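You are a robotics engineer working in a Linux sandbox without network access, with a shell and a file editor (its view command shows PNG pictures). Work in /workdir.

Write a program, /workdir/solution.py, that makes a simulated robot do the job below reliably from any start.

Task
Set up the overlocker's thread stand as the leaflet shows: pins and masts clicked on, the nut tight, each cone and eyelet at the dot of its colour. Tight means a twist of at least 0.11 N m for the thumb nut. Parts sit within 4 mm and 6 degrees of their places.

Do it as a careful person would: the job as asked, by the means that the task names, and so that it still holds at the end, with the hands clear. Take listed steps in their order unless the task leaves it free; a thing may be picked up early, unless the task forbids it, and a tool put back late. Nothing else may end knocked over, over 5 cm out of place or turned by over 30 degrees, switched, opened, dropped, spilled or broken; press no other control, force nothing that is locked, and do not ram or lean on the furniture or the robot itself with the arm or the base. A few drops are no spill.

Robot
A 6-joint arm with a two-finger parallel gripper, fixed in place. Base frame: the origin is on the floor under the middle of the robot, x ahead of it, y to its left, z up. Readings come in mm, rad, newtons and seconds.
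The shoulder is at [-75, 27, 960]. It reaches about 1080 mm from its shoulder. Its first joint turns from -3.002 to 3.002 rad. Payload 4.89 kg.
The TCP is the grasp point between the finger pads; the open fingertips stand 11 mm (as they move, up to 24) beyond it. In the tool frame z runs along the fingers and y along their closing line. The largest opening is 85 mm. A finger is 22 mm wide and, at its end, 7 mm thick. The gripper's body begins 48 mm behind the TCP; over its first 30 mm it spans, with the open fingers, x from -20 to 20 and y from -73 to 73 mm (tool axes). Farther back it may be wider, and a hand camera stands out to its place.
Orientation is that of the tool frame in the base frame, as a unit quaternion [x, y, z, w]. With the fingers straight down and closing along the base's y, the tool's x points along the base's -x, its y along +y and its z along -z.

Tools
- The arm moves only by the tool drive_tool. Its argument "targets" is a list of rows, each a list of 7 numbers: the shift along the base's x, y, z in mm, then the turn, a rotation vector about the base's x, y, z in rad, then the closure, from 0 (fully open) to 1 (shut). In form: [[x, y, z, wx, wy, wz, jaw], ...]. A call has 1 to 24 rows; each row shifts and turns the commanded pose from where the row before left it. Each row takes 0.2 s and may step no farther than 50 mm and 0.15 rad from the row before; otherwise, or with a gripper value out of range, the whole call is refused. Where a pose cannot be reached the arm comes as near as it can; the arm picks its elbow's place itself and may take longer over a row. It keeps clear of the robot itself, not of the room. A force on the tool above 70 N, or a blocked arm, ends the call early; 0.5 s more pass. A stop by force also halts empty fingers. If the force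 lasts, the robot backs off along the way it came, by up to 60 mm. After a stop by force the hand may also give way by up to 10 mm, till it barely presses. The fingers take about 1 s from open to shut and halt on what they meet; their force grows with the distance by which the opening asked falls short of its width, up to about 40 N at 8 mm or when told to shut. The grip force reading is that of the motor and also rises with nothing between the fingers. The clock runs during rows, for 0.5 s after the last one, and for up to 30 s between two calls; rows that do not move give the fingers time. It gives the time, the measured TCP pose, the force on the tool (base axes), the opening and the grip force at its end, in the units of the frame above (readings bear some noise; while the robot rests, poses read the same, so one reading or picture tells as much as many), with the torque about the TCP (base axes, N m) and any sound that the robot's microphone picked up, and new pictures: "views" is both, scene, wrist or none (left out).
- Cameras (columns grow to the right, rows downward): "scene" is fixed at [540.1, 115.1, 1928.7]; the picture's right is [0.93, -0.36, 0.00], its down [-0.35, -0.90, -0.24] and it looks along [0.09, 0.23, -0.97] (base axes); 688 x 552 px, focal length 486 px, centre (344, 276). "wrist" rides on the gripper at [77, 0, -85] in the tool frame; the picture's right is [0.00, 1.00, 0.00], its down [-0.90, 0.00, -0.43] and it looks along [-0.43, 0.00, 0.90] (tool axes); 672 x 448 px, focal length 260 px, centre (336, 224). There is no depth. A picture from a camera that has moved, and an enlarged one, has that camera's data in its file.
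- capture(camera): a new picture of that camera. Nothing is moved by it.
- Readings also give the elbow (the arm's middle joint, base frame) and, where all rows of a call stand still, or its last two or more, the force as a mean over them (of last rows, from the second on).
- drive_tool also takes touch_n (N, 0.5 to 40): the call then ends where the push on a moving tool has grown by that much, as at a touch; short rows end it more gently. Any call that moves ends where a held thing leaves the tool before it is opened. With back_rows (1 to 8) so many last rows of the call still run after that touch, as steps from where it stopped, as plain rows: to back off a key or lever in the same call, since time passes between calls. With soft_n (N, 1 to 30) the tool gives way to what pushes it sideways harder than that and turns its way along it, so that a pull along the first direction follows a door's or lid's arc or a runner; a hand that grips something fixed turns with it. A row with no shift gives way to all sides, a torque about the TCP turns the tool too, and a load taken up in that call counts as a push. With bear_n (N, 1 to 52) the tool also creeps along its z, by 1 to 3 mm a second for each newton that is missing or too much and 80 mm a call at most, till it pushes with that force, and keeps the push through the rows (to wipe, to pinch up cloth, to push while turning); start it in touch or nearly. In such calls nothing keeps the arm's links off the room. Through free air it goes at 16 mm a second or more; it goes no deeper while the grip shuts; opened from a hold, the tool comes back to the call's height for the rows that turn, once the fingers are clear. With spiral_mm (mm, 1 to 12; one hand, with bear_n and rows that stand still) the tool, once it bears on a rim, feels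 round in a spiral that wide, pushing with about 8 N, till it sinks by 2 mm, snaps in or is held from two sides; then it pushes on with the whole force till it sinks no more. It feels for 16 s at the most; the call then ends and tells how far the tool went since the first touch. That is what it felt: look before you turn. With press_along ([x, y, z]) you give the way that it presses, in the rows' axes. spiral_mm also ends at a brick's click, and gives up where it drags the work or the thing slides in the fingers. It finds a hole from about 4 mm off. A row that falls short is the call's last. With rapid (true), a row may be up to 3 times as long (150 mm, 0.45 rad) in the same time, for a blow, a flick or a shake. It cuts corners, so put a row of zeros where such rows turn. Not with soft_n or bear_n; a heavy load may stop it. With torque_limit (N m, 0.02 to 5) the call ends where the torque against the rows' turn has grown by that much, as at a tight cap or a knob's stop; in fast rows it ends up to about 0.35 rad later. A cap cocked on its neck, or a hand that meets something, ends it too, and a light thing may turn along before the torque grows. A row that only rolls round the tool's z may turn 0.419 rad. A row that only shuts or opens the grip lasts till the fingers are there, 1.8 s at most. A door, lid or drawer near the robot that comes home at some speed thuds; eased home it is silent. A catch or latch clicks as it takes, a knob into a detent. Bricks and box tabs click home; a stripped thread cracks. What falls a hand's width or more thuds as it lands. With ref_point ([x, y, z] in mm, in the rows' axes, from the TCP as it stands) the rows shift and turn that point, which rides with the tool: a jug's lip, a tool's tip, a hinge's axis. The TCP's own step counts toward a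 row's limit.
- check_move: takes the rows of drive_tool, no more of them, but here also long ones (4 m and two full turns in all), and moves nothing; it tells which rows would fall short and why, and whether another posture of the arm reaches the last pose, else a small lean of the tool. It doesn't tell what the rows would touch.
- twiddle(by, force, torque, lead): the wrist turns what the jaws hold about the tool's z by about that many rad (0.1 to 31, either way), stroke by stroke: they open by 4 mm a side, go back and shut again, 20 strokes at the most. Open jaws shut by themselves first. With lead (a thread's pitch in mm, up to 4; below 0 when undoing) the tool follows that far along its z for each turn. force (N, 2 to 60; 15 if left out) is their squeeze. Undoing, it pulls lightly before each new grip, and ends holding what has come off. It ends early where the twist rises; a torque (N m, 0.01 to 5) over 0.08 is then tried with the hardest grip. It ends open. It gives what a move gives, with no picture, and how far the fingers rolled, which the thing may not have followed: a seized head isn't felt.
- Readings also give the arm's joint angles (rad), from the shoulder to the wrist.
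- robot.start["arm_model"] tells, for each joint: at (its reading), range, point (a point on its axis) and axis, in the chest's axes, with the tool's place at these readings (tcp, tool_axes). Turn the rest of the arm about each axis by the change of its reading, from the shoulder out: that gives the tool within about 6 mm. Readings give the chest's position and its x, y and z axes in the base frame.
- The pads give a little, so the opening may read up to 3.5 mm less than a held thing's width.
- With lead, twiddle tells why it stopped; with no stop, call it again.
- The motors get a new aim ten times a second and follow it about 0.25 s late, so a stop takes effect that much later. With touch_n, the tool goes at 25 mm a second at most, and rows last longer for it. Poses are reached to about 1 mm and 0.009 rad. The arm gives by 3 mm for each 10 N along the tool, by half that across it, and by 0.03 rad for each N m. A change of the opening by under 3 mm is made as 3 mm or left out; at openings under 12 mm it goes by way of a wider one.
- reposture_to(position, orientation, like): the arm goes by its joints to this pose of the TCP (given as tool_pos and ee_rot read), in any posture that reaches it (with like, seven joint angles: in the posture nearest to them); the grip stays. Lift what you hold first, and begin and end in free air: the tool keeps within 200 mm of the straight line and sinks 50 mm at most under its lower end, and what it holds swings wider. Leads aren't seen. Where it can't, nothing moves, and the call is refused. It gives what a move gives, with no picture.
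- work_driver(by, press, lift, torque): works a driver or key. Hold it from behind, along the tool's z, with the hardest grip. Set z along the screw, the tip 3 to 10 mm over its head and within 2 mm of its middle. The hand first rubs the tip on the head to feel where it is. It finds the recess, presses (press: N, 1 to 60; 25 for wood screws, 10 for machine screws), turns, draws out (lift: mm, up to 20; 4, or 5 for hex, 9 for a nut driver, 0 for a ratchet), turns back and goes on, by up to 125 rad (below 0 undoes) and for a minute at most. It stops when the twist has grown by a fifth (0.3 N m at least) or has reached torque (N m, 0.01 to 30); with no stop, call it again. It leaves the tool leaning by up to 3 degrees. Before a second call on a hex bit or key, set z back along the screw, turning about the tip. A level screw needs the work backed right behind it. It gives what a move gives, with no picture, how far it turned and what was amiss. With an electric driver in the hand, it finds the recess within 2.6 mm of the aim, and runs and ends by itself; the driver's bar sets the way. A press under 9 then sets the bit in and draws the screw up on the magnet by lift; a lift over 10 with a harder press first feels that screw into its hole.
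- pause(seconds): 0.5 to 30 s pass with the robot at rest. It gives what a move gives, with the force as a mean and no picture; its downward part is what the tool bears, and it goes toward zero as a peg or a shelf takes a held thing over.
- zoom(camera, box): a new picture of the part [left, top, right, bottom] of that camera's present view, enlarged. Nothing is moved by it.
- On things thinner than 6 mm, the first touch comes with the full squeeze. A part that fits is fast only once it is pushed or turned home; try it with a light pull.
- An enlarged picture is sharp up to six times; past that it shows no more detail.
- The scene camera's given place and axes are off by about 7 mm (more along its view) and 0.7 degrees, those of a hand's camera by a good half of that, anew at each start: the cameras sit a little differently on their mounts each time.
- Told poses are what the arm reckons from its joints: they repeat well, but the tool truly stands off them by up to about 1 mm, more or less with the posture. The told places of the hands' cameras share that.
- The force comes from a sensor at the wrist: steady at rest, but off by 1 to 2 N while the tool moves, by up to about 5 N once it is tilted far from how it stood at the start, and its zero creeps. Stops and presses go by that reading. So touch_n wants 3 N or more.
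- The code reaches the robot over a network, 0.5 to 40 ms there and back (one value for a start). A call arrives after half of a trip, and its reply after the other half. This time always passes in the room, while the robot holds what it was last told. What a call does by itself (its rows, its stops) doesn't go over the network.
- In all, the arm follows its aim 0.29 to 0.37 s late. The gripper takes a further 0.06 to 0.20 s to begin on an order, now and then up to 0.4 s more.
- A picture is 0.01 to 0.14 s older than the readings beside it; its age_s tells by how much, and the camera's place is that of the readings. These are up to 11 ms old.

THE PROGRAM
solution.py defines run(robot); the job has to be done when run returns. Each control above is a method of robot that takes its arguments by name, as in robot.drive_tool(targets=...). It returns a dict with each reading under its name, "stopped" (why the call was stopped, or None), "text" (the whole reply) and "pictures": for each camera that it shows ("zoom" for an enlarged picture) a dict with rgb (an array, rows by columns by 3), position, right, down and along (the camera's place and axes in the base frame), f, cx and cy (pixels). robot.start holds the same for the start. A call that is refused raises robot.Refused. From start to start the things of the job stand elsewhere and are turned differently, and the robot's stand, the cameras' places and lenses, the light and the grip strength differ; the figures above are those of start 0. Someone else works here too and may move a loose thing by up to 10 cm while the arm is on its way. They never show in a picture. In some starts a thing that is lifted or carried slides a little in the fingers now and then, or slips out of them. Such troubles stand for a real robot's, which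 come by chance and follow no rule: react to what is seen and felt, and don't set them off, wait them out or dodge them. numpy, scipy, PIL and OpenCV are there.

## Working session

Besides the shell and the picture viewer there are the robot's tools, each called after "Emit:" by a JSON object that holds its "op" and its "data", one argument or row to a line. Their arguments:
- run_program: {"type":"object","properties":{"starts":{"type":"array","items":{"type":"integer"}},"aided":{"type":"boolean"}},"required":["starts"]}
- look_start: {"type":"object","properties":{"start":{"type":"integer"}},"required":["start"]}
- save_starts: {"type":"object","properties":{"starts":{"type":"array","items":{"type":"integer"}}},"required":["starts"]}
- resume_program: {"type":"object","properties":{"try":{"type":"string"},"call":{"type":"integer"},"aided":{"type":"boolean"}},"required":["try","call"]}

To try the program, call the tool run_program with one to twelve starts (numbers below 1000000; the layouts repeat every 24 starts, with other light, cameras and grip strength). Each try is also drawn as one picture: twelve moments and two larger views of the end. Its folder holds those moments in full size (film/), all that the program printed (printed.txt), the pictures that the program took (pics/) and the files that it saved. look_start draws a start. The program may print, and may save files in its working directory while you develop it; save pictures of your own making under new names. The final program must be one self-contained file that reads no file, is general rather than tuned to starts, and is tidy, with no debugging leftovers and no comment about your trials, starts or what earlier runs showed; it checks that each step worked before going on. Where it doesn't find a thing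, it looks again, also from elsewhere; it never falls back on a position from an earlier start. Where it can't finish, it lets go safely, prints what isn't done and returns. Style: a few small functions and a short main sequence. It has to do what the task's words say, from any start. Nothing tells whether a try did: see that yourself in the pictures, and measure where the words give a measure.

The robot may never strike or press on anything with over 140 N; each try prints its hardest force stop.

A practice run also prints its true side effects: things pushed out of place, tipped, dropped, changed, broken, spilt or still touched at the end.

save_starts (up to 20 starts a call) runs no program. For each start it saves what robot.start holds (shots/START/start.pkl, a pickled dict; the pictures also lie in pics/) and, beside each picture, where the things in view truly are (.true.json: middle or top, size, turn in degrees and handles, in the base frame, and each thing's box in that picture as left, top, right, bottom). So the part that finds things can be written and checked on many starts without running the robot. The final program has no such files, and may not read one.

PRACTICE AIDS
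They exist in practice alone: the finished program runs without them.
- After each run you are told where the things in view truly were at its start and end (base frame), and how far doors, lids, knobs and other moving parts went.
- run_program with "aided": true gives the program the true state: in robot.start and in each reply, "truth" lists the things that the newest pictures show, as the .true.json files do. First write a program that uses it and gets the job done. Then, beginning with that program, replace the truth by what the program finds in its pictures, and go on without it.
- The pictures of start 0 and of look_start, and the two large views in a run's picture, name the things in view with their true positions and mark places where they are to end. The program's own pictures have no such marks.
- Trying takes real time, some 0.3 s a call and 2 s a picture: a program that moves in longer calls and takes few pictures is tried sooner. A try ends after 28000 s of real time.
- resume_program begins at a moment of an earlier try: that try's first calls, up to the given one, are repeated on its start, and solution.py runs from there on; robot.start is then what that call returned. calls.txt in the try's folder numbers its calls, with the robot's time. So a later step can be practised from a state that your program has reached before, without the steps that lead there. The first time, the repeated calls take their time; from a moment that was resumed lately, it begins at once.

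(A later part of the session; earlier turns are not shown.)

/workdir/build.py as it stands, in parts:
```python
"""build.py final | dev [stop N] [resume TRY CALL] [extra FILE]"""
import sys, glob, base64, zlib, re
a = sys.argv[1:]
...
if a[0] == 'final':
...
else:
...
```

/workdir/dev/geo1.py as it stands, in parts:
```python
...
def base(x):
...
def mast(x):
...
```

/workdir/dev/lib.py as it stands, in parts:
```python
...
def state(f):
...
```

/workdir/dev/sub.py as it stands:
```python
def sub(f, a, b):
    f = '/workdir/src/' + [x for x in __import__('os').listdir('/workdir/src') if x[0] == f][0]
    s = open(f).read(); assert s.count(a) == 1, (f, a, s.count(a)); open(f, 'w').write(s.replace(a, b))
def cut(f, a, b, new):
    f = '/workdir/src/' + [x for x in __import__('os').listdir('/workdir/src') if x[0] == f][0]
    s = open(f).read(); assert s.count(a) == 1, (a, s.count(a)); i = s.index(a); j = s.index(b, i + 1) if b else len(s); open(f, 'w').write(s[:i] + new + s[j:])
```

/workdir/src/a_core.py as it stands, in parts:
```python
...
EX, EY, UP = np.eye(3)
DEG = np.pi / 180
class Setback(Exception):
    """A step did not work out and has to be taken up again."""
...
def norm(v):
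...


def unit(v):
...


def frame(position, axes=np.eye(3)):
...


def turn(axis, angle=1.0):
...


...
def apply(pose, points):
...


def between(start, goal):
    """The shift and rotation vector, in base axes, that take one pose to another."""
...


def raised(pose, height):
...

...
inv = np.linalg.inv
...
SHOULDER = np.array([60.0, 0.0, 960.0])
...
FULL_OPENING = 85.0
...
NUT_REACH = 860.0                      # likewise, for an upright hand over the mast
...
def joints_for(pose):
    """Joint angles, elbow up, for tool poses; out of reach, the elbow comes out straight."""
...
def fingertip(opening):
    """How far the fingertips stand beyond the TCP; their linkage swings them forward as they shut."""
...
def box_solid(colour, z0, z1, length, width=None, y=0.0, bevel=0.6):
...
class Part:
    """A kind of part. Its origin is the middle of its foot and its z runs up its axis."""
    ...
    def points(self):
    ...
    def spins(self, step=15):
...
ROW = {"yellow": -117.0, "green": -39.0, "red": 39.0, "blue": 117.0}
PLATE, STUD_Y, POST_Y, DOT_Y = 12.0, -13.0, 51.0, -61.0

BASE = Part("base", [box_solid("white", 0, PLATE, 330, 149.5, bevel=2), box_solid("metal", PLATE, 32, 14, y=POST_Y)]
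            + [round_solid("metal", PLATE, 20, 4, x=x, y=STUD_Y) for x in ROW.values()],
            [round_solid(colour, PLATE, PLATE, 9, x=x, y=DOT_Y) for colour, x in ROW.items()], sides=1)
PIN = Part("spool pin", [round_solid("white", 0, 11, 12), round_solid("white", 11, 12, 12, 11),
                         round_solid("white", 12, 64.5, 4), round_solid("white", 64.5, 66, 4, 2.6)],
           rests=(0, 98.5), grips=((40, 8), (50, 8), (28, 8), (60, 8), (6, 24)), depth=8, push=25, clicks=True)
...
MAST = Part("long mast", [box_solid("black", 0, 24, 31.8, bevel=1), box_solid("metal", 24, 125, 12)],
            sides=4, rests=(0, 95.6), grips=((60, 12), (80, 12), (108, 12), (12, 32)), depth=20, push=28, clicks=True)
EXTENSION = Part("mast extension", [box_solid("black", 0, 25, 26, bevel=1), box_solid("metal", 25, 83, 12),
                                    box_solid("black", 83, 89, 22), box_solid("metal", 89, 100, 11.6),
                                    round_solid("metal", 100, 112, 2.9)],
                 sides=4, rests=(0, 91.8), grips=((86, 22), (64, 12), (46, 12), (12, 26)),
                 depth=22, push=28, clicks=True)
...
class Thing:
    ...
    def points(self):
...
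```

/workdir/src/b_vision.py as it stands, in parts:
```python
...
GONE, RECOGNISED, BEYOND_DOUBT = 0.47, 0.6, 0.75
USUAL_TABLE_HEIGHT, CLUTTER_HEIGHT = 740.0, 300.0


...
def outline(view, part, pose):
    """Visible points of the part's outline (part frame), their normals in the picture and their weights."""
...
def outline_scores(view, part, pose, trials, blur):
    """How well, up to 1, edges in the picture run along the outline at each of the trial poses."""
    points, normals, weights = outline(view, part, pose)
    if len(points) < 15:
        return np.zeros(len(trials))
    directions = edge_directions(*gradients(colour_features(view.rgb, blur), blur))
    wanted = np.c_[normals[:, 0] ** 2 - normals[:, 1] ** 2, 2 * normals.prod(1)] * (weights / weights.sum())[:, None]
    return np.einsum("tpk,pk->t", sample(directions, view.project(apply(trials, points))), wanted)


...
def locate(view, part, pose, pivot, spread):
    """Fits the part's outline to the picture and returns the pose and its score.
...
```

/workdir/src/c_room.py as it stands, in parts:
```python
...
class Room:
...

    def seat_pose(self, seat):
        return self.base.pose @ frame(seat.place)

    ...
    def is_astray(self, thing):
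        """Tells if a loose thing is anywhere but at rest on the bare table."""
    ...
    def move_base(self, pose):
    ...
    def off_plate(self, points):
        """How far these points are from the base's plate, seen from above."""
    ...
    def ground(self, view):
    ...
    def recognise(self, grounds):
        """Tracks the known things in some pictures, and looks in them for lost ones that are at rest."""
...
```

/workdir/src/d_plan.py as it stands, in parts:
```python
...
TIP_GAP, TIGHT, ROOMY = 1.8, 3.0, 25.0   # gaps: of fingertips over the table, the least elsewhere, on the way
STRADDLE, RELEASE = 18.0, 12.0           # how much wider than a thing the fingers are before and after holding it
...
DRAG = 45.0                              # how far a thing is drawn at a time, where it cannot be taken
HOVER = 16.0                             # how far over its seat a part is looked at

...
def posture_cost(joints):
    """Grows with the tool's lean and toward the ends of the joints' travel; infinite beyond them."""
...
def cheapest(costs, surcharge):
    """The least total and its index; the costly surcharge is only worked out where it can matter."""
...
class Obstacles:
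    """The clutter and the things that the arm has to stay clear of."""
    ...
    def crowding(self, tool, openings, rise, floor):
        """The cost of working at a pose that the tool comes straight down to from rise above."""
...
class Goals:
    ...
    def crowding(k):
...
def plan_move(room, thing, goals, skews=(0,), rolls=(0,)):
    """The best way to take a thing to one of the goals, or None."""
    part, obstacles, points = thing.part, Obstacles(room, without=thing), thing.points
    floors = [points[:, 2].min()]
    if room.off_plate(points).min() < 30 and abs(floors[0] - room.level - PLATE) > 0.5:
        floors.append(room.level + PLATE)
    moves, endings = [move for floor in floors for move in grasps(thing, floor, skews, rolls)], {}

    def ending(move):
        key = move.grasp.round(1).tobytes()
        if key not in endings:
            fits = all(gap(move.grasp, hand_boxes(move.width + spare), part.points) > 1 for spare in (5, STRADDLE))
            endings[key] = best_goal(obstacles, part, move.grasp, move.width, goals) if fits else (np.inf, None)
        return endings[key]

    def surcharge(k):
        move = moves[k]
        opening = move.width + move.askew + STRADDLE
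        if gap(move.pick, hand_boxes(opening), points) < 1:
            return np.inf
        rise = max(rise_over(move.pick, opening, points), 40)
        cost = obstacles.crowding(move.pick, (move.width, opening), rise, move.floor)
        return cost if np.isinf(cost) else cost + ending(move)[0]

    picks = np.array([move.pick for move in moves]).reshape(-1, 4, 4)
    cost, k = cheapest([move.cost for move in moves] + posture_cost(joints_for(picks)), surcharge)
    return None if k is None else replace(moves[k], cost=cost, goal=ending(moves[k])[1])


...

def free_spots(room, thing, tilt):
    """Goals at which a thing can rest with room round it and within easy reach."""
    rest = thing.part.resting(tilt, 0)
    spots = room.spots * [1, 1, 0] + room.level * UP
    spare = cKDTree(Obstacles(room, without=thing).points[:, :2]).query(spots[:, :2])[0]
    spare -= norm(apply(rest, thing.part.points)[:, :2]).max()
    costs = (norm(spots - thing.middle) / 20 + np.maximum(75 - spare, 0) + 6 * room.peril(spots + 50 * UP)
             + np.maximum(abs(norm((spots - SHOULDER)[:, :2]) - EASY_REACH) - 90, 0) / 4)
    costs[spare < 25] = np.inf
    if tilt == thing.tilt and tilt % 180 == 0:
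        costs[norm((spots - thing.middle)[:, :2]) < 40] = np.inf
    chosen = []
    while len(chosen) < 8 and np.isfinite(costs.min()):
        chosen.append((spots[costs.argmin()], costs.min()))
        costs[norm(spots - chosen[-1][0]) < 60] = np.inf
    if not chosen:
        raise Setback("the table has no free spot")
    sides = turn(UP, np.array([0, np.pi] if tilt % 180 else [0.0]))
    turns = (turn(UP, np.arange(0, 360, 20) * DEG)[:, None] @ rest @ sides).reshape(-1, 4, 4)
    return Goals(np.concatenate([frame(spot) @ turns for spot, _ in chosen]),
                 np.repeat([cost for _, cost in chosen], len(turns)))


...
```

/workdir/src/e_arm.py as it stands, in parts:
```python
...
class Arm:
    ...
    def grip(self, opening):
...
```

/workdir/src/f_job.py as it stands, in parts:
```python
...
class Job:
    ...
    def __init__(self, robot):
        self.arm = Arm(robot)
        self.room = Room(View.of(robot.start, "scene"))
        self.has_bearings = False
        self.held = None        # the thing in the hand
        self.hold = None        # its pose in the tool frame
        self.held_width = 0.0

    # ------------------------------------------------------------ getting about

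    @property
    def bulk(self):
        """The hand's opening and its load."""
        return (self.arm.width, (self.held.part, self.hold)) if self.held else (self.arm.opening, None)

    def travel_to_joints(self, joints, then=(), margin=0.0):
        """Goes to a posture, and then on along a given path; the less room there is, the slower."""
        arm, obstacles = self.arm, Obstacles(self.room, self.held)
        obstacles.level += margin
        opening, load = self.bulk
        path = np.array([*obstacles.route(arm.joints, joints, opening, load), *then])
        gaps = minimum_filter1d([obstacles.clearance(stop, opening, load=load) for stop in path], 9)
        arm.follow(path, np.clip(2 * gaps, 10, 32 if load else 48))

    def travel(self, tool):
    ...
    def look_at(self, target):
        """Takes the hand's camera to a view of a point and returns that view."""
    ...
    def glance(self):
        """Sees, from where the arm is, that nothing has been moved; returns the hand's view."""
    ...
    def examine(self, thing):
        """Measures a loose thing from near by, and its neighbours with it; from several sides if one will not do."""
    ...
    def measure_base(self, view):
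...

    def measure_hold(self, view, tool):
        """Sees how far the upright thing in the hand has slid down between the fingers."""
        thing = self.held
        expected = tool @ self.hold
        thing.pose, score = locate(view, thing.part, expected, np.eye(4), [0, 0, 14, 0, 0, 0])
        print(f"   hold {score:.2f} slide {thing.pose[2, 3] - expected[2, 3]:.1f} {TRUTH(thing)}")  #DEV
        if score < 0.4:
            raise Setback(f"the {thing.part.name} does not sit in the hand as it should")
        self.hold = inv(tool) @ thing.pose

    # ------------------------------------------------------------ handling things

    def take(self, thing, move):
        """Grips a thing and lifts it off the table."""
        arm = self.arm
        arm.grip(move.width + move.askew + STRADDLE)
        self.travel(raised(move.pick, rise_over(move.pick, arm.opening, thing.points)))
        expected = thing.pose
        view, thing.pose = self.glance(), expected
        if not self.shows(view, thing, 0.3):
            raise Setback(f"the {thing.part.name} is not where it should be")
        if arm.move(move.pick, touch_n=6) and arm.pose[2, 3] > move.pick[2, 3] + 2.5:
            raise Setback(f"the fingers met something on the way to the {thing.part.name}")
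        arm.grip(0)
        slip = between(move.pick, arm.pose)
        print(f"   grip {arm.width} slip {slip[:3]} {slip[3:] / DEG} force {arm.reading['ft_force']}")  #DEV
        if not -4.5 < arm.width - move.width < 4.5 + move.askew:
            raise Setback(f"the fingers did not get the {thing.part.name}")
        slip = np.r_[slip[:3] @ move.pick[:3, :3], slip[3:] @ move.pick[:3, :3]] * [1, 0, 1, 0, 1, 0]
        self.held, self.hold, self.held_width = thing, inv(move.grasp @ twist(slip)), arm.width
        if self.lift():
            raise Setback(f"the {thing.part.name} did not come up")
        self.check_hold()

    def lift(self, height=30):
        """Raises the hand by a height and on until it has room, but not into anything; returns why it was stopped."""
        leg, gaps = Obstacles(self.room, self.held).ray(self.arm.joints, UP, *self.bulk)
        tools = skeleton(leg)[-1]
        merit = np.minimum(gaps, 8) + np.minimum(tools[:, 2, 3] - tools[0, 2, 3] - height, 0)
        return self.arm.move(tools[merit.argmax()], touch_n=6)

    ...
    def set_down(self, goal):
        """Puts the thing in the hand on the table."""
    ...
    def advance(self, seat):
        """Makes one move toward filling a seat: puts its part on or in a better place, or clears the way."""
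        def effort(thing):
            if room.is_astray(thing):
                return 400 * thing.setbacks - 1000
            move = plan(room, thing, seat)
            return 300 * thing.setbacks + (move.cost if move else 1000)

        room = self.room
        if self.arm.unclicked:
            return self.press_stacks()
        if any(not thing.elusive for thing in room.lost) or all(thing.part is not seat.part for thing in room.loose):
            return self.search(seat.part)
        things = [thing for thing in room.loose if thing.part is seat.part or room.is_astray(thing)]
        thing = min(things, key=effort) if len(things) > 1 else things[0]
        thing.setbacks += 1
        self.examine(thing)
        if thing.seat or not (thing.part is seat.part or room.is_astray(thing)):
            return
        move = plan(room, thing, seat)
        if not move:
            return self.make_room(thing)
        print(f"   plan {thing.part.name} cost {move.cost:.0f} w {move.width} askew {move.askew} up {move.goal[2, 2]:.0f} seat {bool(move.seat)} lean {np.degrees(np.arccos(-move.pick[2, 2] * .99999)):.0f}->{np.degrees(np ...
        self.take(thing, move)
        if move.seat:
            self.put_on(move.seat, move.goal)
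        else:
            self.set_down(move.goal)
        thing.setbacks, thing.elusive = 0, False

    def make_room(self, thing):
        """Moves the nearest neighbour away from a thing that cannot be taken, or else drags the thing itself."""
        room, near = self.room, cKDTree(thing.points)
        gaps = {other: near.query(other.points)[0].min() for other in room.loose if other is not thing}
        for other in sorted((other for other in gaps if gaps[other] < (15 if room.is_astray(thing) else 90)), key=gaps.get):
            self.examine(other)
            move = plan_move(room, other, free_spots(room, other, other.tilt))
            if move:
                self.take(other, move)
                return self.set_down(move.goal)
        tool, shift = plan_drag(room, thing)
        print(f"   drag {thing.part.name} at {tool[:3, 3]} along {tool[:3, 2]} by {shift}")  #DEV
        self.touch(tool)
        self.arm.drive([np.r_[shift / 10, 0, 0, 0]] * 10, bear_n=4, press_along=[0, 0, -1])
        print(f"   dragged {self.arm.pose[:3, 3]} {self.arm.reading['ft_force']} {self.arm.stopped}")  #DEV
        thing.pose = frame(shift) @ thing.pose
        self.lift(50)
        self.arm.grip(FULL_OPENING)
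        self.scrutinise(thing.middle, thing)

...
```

View /workdir/pics/m.png

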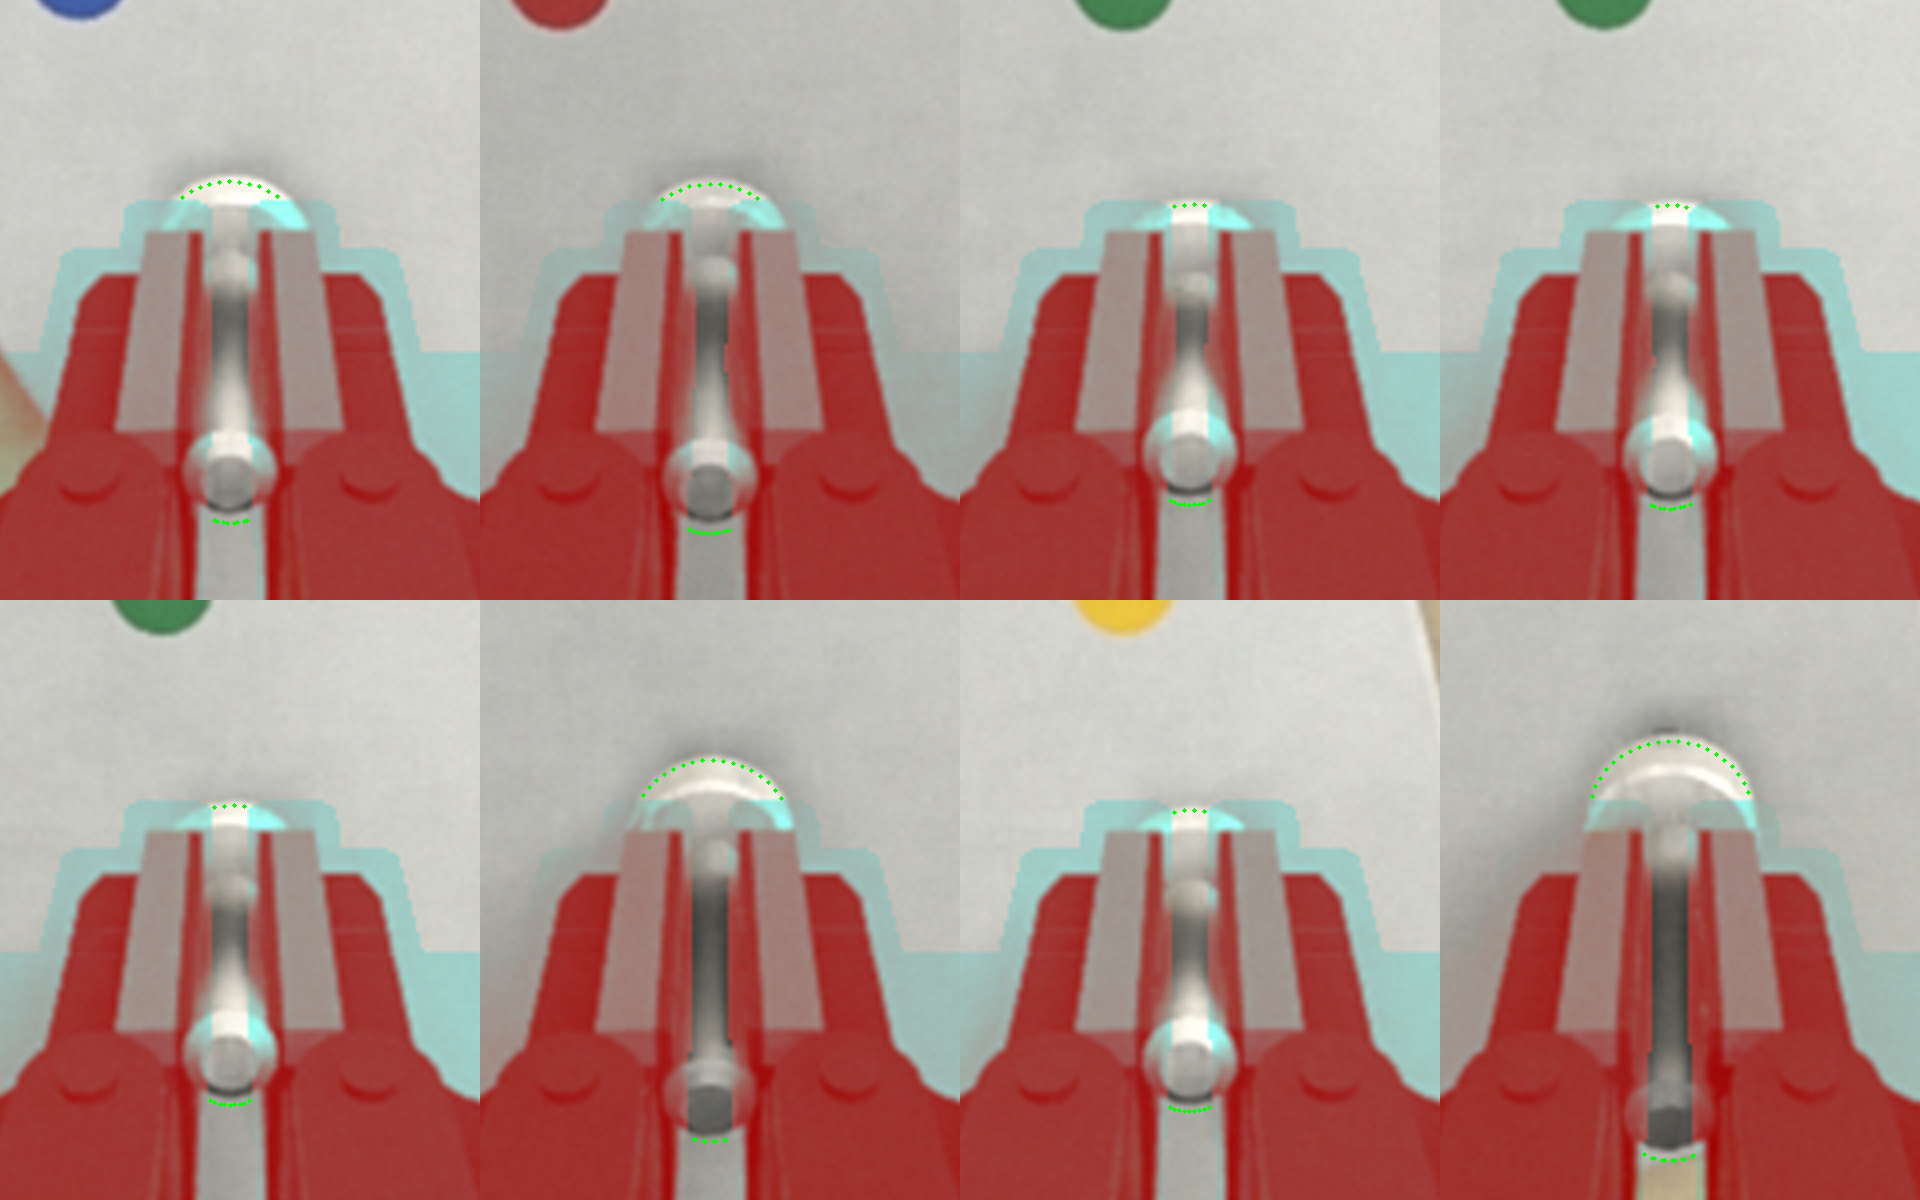

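```bash
cd /workdir && python3 - <<'E'
exec(open('dev/sub.py').read())
sub('b','''    if len(points) < 15:
        return np.zeros(len(trials))''','''    if len(points) < LEAST_OUTLINE:
        return np.zeros(len(trials))''')
sub('b','''USUAL_TABLE_HEIGHT, CLUTTER_HEIGHT = 740.0, 300.0
''','''LEAST_OUTLINE = 15   # points of an outline that have to be in sight for it to be judged
USUAL_TABLE_HEIGHT, CLUTTER_HEIGHT = 740.0, 300.0
''')
cut('f','    def measure_hold(','    # ------------------------------------------------------------ handling','''    def measure_hold(self, view, tool):
        """Sees how far the upright thing in the hand has slid down between the fingers, unless they hide it."""
        part, expected = self.held.part, tool @ self.hold
        pose, score = locate(view, part, expected, np.eye(4), [0, 0, 14, 0, 0, 0])
        print(f"   hold {score:.2f} slide {pose[2, 3] - expected[2, 3]:.1f} {len(outline(view, part, expected)[0])}")  #DEV
        if score > 0.4:
            self.hold = inv(tool) @ pose
        elif len(outline(view, part, expected)[0]) > LEAST_OUTLINE + 3:
            raise Setback(f"the {part.name} does not sit in the hand as it should")

''')
sub('d','''    floors = [points[:, 2].min()]
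''','''    floors = [max(points[:, 2].min(), room.level)]
''')
sub('a','''PLATE, STUD_Y, POST_Y, DOT_Y = 12.0, -13.0, 51.0, -61.0
''','''PLATE, STUD_Y, POST_Y, DOT_Y, POST_WIDTH = 12.0, -13.0, 51.0, -61.0, 14.0
''')
sub('a','''BASE = Part("base", [box_solid("white", 0, PLATE, 330, 149.5, bevel=2), box_solid("metal", PLATE, 32, 14, y=POST_Y)]
''','''BASE = Part("base", [box_solid("white", 0, PLATE, 330, 149.5, bevel=2),
                     box_solid("metal", PLATE, 32, POST_WIDTH, y=POST_Y)]
''')
sub('c','''    def seat_pose(self, seat):''','''    @property
    def post(self):
        """The pose of the foot of the base's post."""
        return self.base.pose @ frame([0, POST_Y, PLATE])

    def seat_pose(self, seat):''')
sub('d','''def free_spots(room, thing, tilt):''','''def plan_slide(room, most):
    """The tool pose for holding the base by its post, a shift toward the robot, and what lies in the way, if any."""
    obstacles, inward = Obstacles(room, without=room.base), (SHOULDER - room.post[:3, 3]) * [1, 1, 0]
    tools = raised(room.post, fingertip(POST_WIDTH) + 3) @ EXTENSION.spins() @ turn(EY, np.pi)
    openings = POST_WIDTH, POST_WIDTH + STRADDLE
    _, k = cheapest(posture_cost(joints_for(tools)),
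                    lambda k: obstacles.crowding(tools[k], openings, 35, room.level + PLATE))
    options = []
    for angle in np.arange(-40, 41, 10) * DEG:
        shift = apply(turn(UP, angle), unit(inward))[0] * min((norm(inward) - NUT_REACH + 12) / np.cos(angle), most)
        gaps = {thing: room.off_plate(thing.points - shift).min() for thing in room.loose}
        nearest = min(gaps, key=gaps.get)
        options.append((norm(inward - shift) + norm(shift) / 2 - 2 * min(gaps[nearest], 12), shift, nearest, gaps[nearest]))
    _, shift, nearest, least = min(options, key=lambda option: option[0])
    if k is None and least > TIGHT:
        raise Setback("the fingers cannot get at the base's post")
    return None if k is None else tools[k], shift, None if least > TIGHT else nearest


def free_spots(room, thing, tilt):''')
E
grep -n "def make_room" -B3 -A22 src/f_job.py | head -5
```

```text
478-            self.set_down(move.goal)
479-        thing.setbacks, thing.elusive = 0, False
480-
481:    def make_room(self, thing):
482-        """Moves the nearest neighbour away from a thing that cannot be taken, or else drags the thing itself."""
```

```bash
cd /workdir && python3 - <<'E'
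exec(open('dev/sub.py').read())
cut('d','def plan_slide(','def free_spots(','''def plan_slide(room):
    """A tool pose for holding the base by its post, if there is room, and a shift that brings the post within reach."""
    obstacles, inward = Obstacles(room, without=room.base), (SHOULDER - room.post[:3, 3]) * [1, 1, 0]
    tools = raised(room.post, fingertip(POST_WIDTH) + 3) @ MAST.spins() @ turn(EY, np.pi)
    _, k = cheapest(posture_cost(joints_for(tools)),
                    lambda k: obstacles.crowding(tools[k], (POST_WIDTH, POST_WIDTH + STRADDLE), 35, room.post[2, 3]))
    angles = np.arange(-40, 41, 10) * DEG
    lengths = np.minimum((norm(inward) - NUT_REACH + 12) / np.cos(angles), MOST_SLIDE)
    shifts = lengths[:, None] * (turn(UP, angles)[:, :3, :3] @ unit(inward))
    points = np.concatenate([thing.points for thing in room.loose])
    gaps = np.array([room.off_plate(points - shift).min(initial=12) for shift in shifts])
    return None if k is None else tools[k], shifts[np.argmin(norm(inward - shifts) + lengths / 2 - 2 * gaps)]


''')
sub('d','''HOVER = 16.0 ''','''MOST_SLIDE = 42.0                        # how far the base may be drawn toward the robot
HOVER = 16.0 ''')
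sub('f','''        self.held_width = 0.0
''','''        self.held_width = 0.0
        self.tries_to_slide = 5
''')
sub('f','''        things = [thing for thing in room.loose if thing.part is seat.part or room.is_astray(thing)]
''','''        if self.tries_to_slide and seat.part is PIN and norm((room.post[:3, 3] - SHOULDER)[:2]) > NUT_REACH:
            return self.draw_near()
        things = [thing for thing in room.loose if thing.part is seat.part or room.is_astray(thing)]
''')
cut('f','    def make_room(self, thing):','        tool, shift = plan_drag','''    def draw_near(self):
        """Slides the base a little toward the robot, so that an upright hand will reach the top of the mast."""
        arm, room = self.arm, self.room
        self.tries_to_slide -= 1
        view = self.look_at(room.post[:3, 3])
        room.recognise([room.ground(view)])
        self.measure_base(view)
        tool, shift = plan_slide(room)
        gaps = {thing: room.off_plate(thing.points - shift).min() for thing in room.loose}
        if tool is None or min(gaps.values()) < TIGHT:
            return self.clear_away(sorted(gaps, key=gaps.get)[:3])
        arm.grip(POST_WIDTH + STRADDLE)
        self.travel(raised(tool, 35))
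        self.measure_base(self.glance())
        self.close_on(tool, POST_WIDTH, "post of the base")
        hold = inv(arm.pose) @ room.base.pose
        stopped = arm.move(frame(shift) @ arm.pose, touch_n=15)
        print(f"   slide {shift} {stopped} {arm.reading['ft_force']} {arm.reading['ft_torque']}")  #DEV
        room.move_base(frame(((arm.pose @ hold - room.base.pose)[:3, 3]) * [1, 1, 0]) @ room.base.pose)
        arm.grip(POST_WIDTH + RELEASE)
        self.lift(40)
        arm.grip(FULL_OPENING)
        self.tries_to_slide *= bool(stopped)
        self.measure_base(self.look_at(room.base.middle))

    def clear_away(self, things):
        """Moves the first of some things that can be taken to a free spot; tells if one was."""
        for thing in things:
            self.examine(thing)
            move = plan_move(self.room, thing, free_spots(self.room, thing, thing.tilt))
            if move:
                self.take(thing, move)
                self.set_down(move.goal)
                return True
        return False

    def make_room(self, thing):
        """Moves the nearest neighbour away from a thing that cannot be taken, or else drags the thing itself."""
        room, near = self.room, cKDTree(thing.points)
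        gaps = {other: near.query(other.points)[0].min() for other in room.loose if other is not thing}
        reach = 15 if room.is_astray(thing) else 90
        if self.clear_away(sorted((other for other in gaps if gaps[other] < reach), key=gaps.get)):
            return
''')
cut('f','        if arm.move(move.pick, touch_n=6) and','        slip = np.r_[slip[:3] @','''        self.close_on(move.pick, move.width, thing.part.name, move.askew)
        slip = between(move.pick, arm.pose)
        print(f"   grip {arm.width} slip {slip[:3]} {slip[3:] / DEG} force {arm.reading['ft_force']}")  #DEV
''')
sub('f','''    def lift(self, height=30):''','''    def close_on(self, tool, width, name, askew=0.0):
        """Comes down to a tool pose and shuts the fingers on what should be between them there."""
        arm = self.arm
        if arm.move(tool, touch_n=6) and arm.pose[2, 3] > tool[2, 3] + 2.5:
            raise Setback(f"the fingers met something on the way to the {name}")
        arm.grip(0)
        if not -4.5 < arm.width - width < 4.5 + askew:
            raise Setback(f"the fingers did not get the {name}")

    def lift(self, height=30):''')
E
grep -n "@call" runs/033_start15/printed.txt | head -3;  grep -n "@call" runs/033_start17/printed.txt | head -3
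python3 - <<'E'
exec(open('/workdir/dev/lib.py').read())
for s in (15,17):
    f=sorted(glob.glob(f'runs/033_start{s}/state*.pkl'),key=lambda f:int(f.split('state')[-1][:-4]))[1]
    r,st=state(f); tool,shift=plan_slide(r); print(f,joints_for(tool),shift,sorted((round(r.off_plate(t.points-shift).min()),round(r.off_plate(t.points).min()),t.part.name) for t in r.loose)[:3])
E
```

```text
1:@call 0 clock 0.0 real 0 cpu 0
24:@call 34 clock 67.9 real 202 cpu 51
31:@call 49 clock 138.0 real 291 cpu 65
1:@call 0 clock 0.0 real 0 cpu 0
22:@call 33 clock 64.8 real 224 cpu 55
30:@call 47 clock 128.2 real 307 cpu 70
runs/033_start15/state34.pkl [ 0.65  1.16  0.69  1.85  1.57 -0.28] [-20.38 -21.01   0.  ] [(49, 53, 'red cone'), (75, 71, 'cone holder'), (75, 105, 'spool pin')]
runs/033_start17/state33.pkl [ 0.53  1.16  0.68  1.85  1.57 -0.3 ] [-23.  -18.6   0. ] [(27, 48, 'cone holder'), (30, 34, 'green cone'), (104, 100, 'long mast')]
```

```bash
cd /workdir && rm -rf bak/src_034; cp -r src bak/src_034; python3 build.py dev sb 12
```

```text
2209 lines
```

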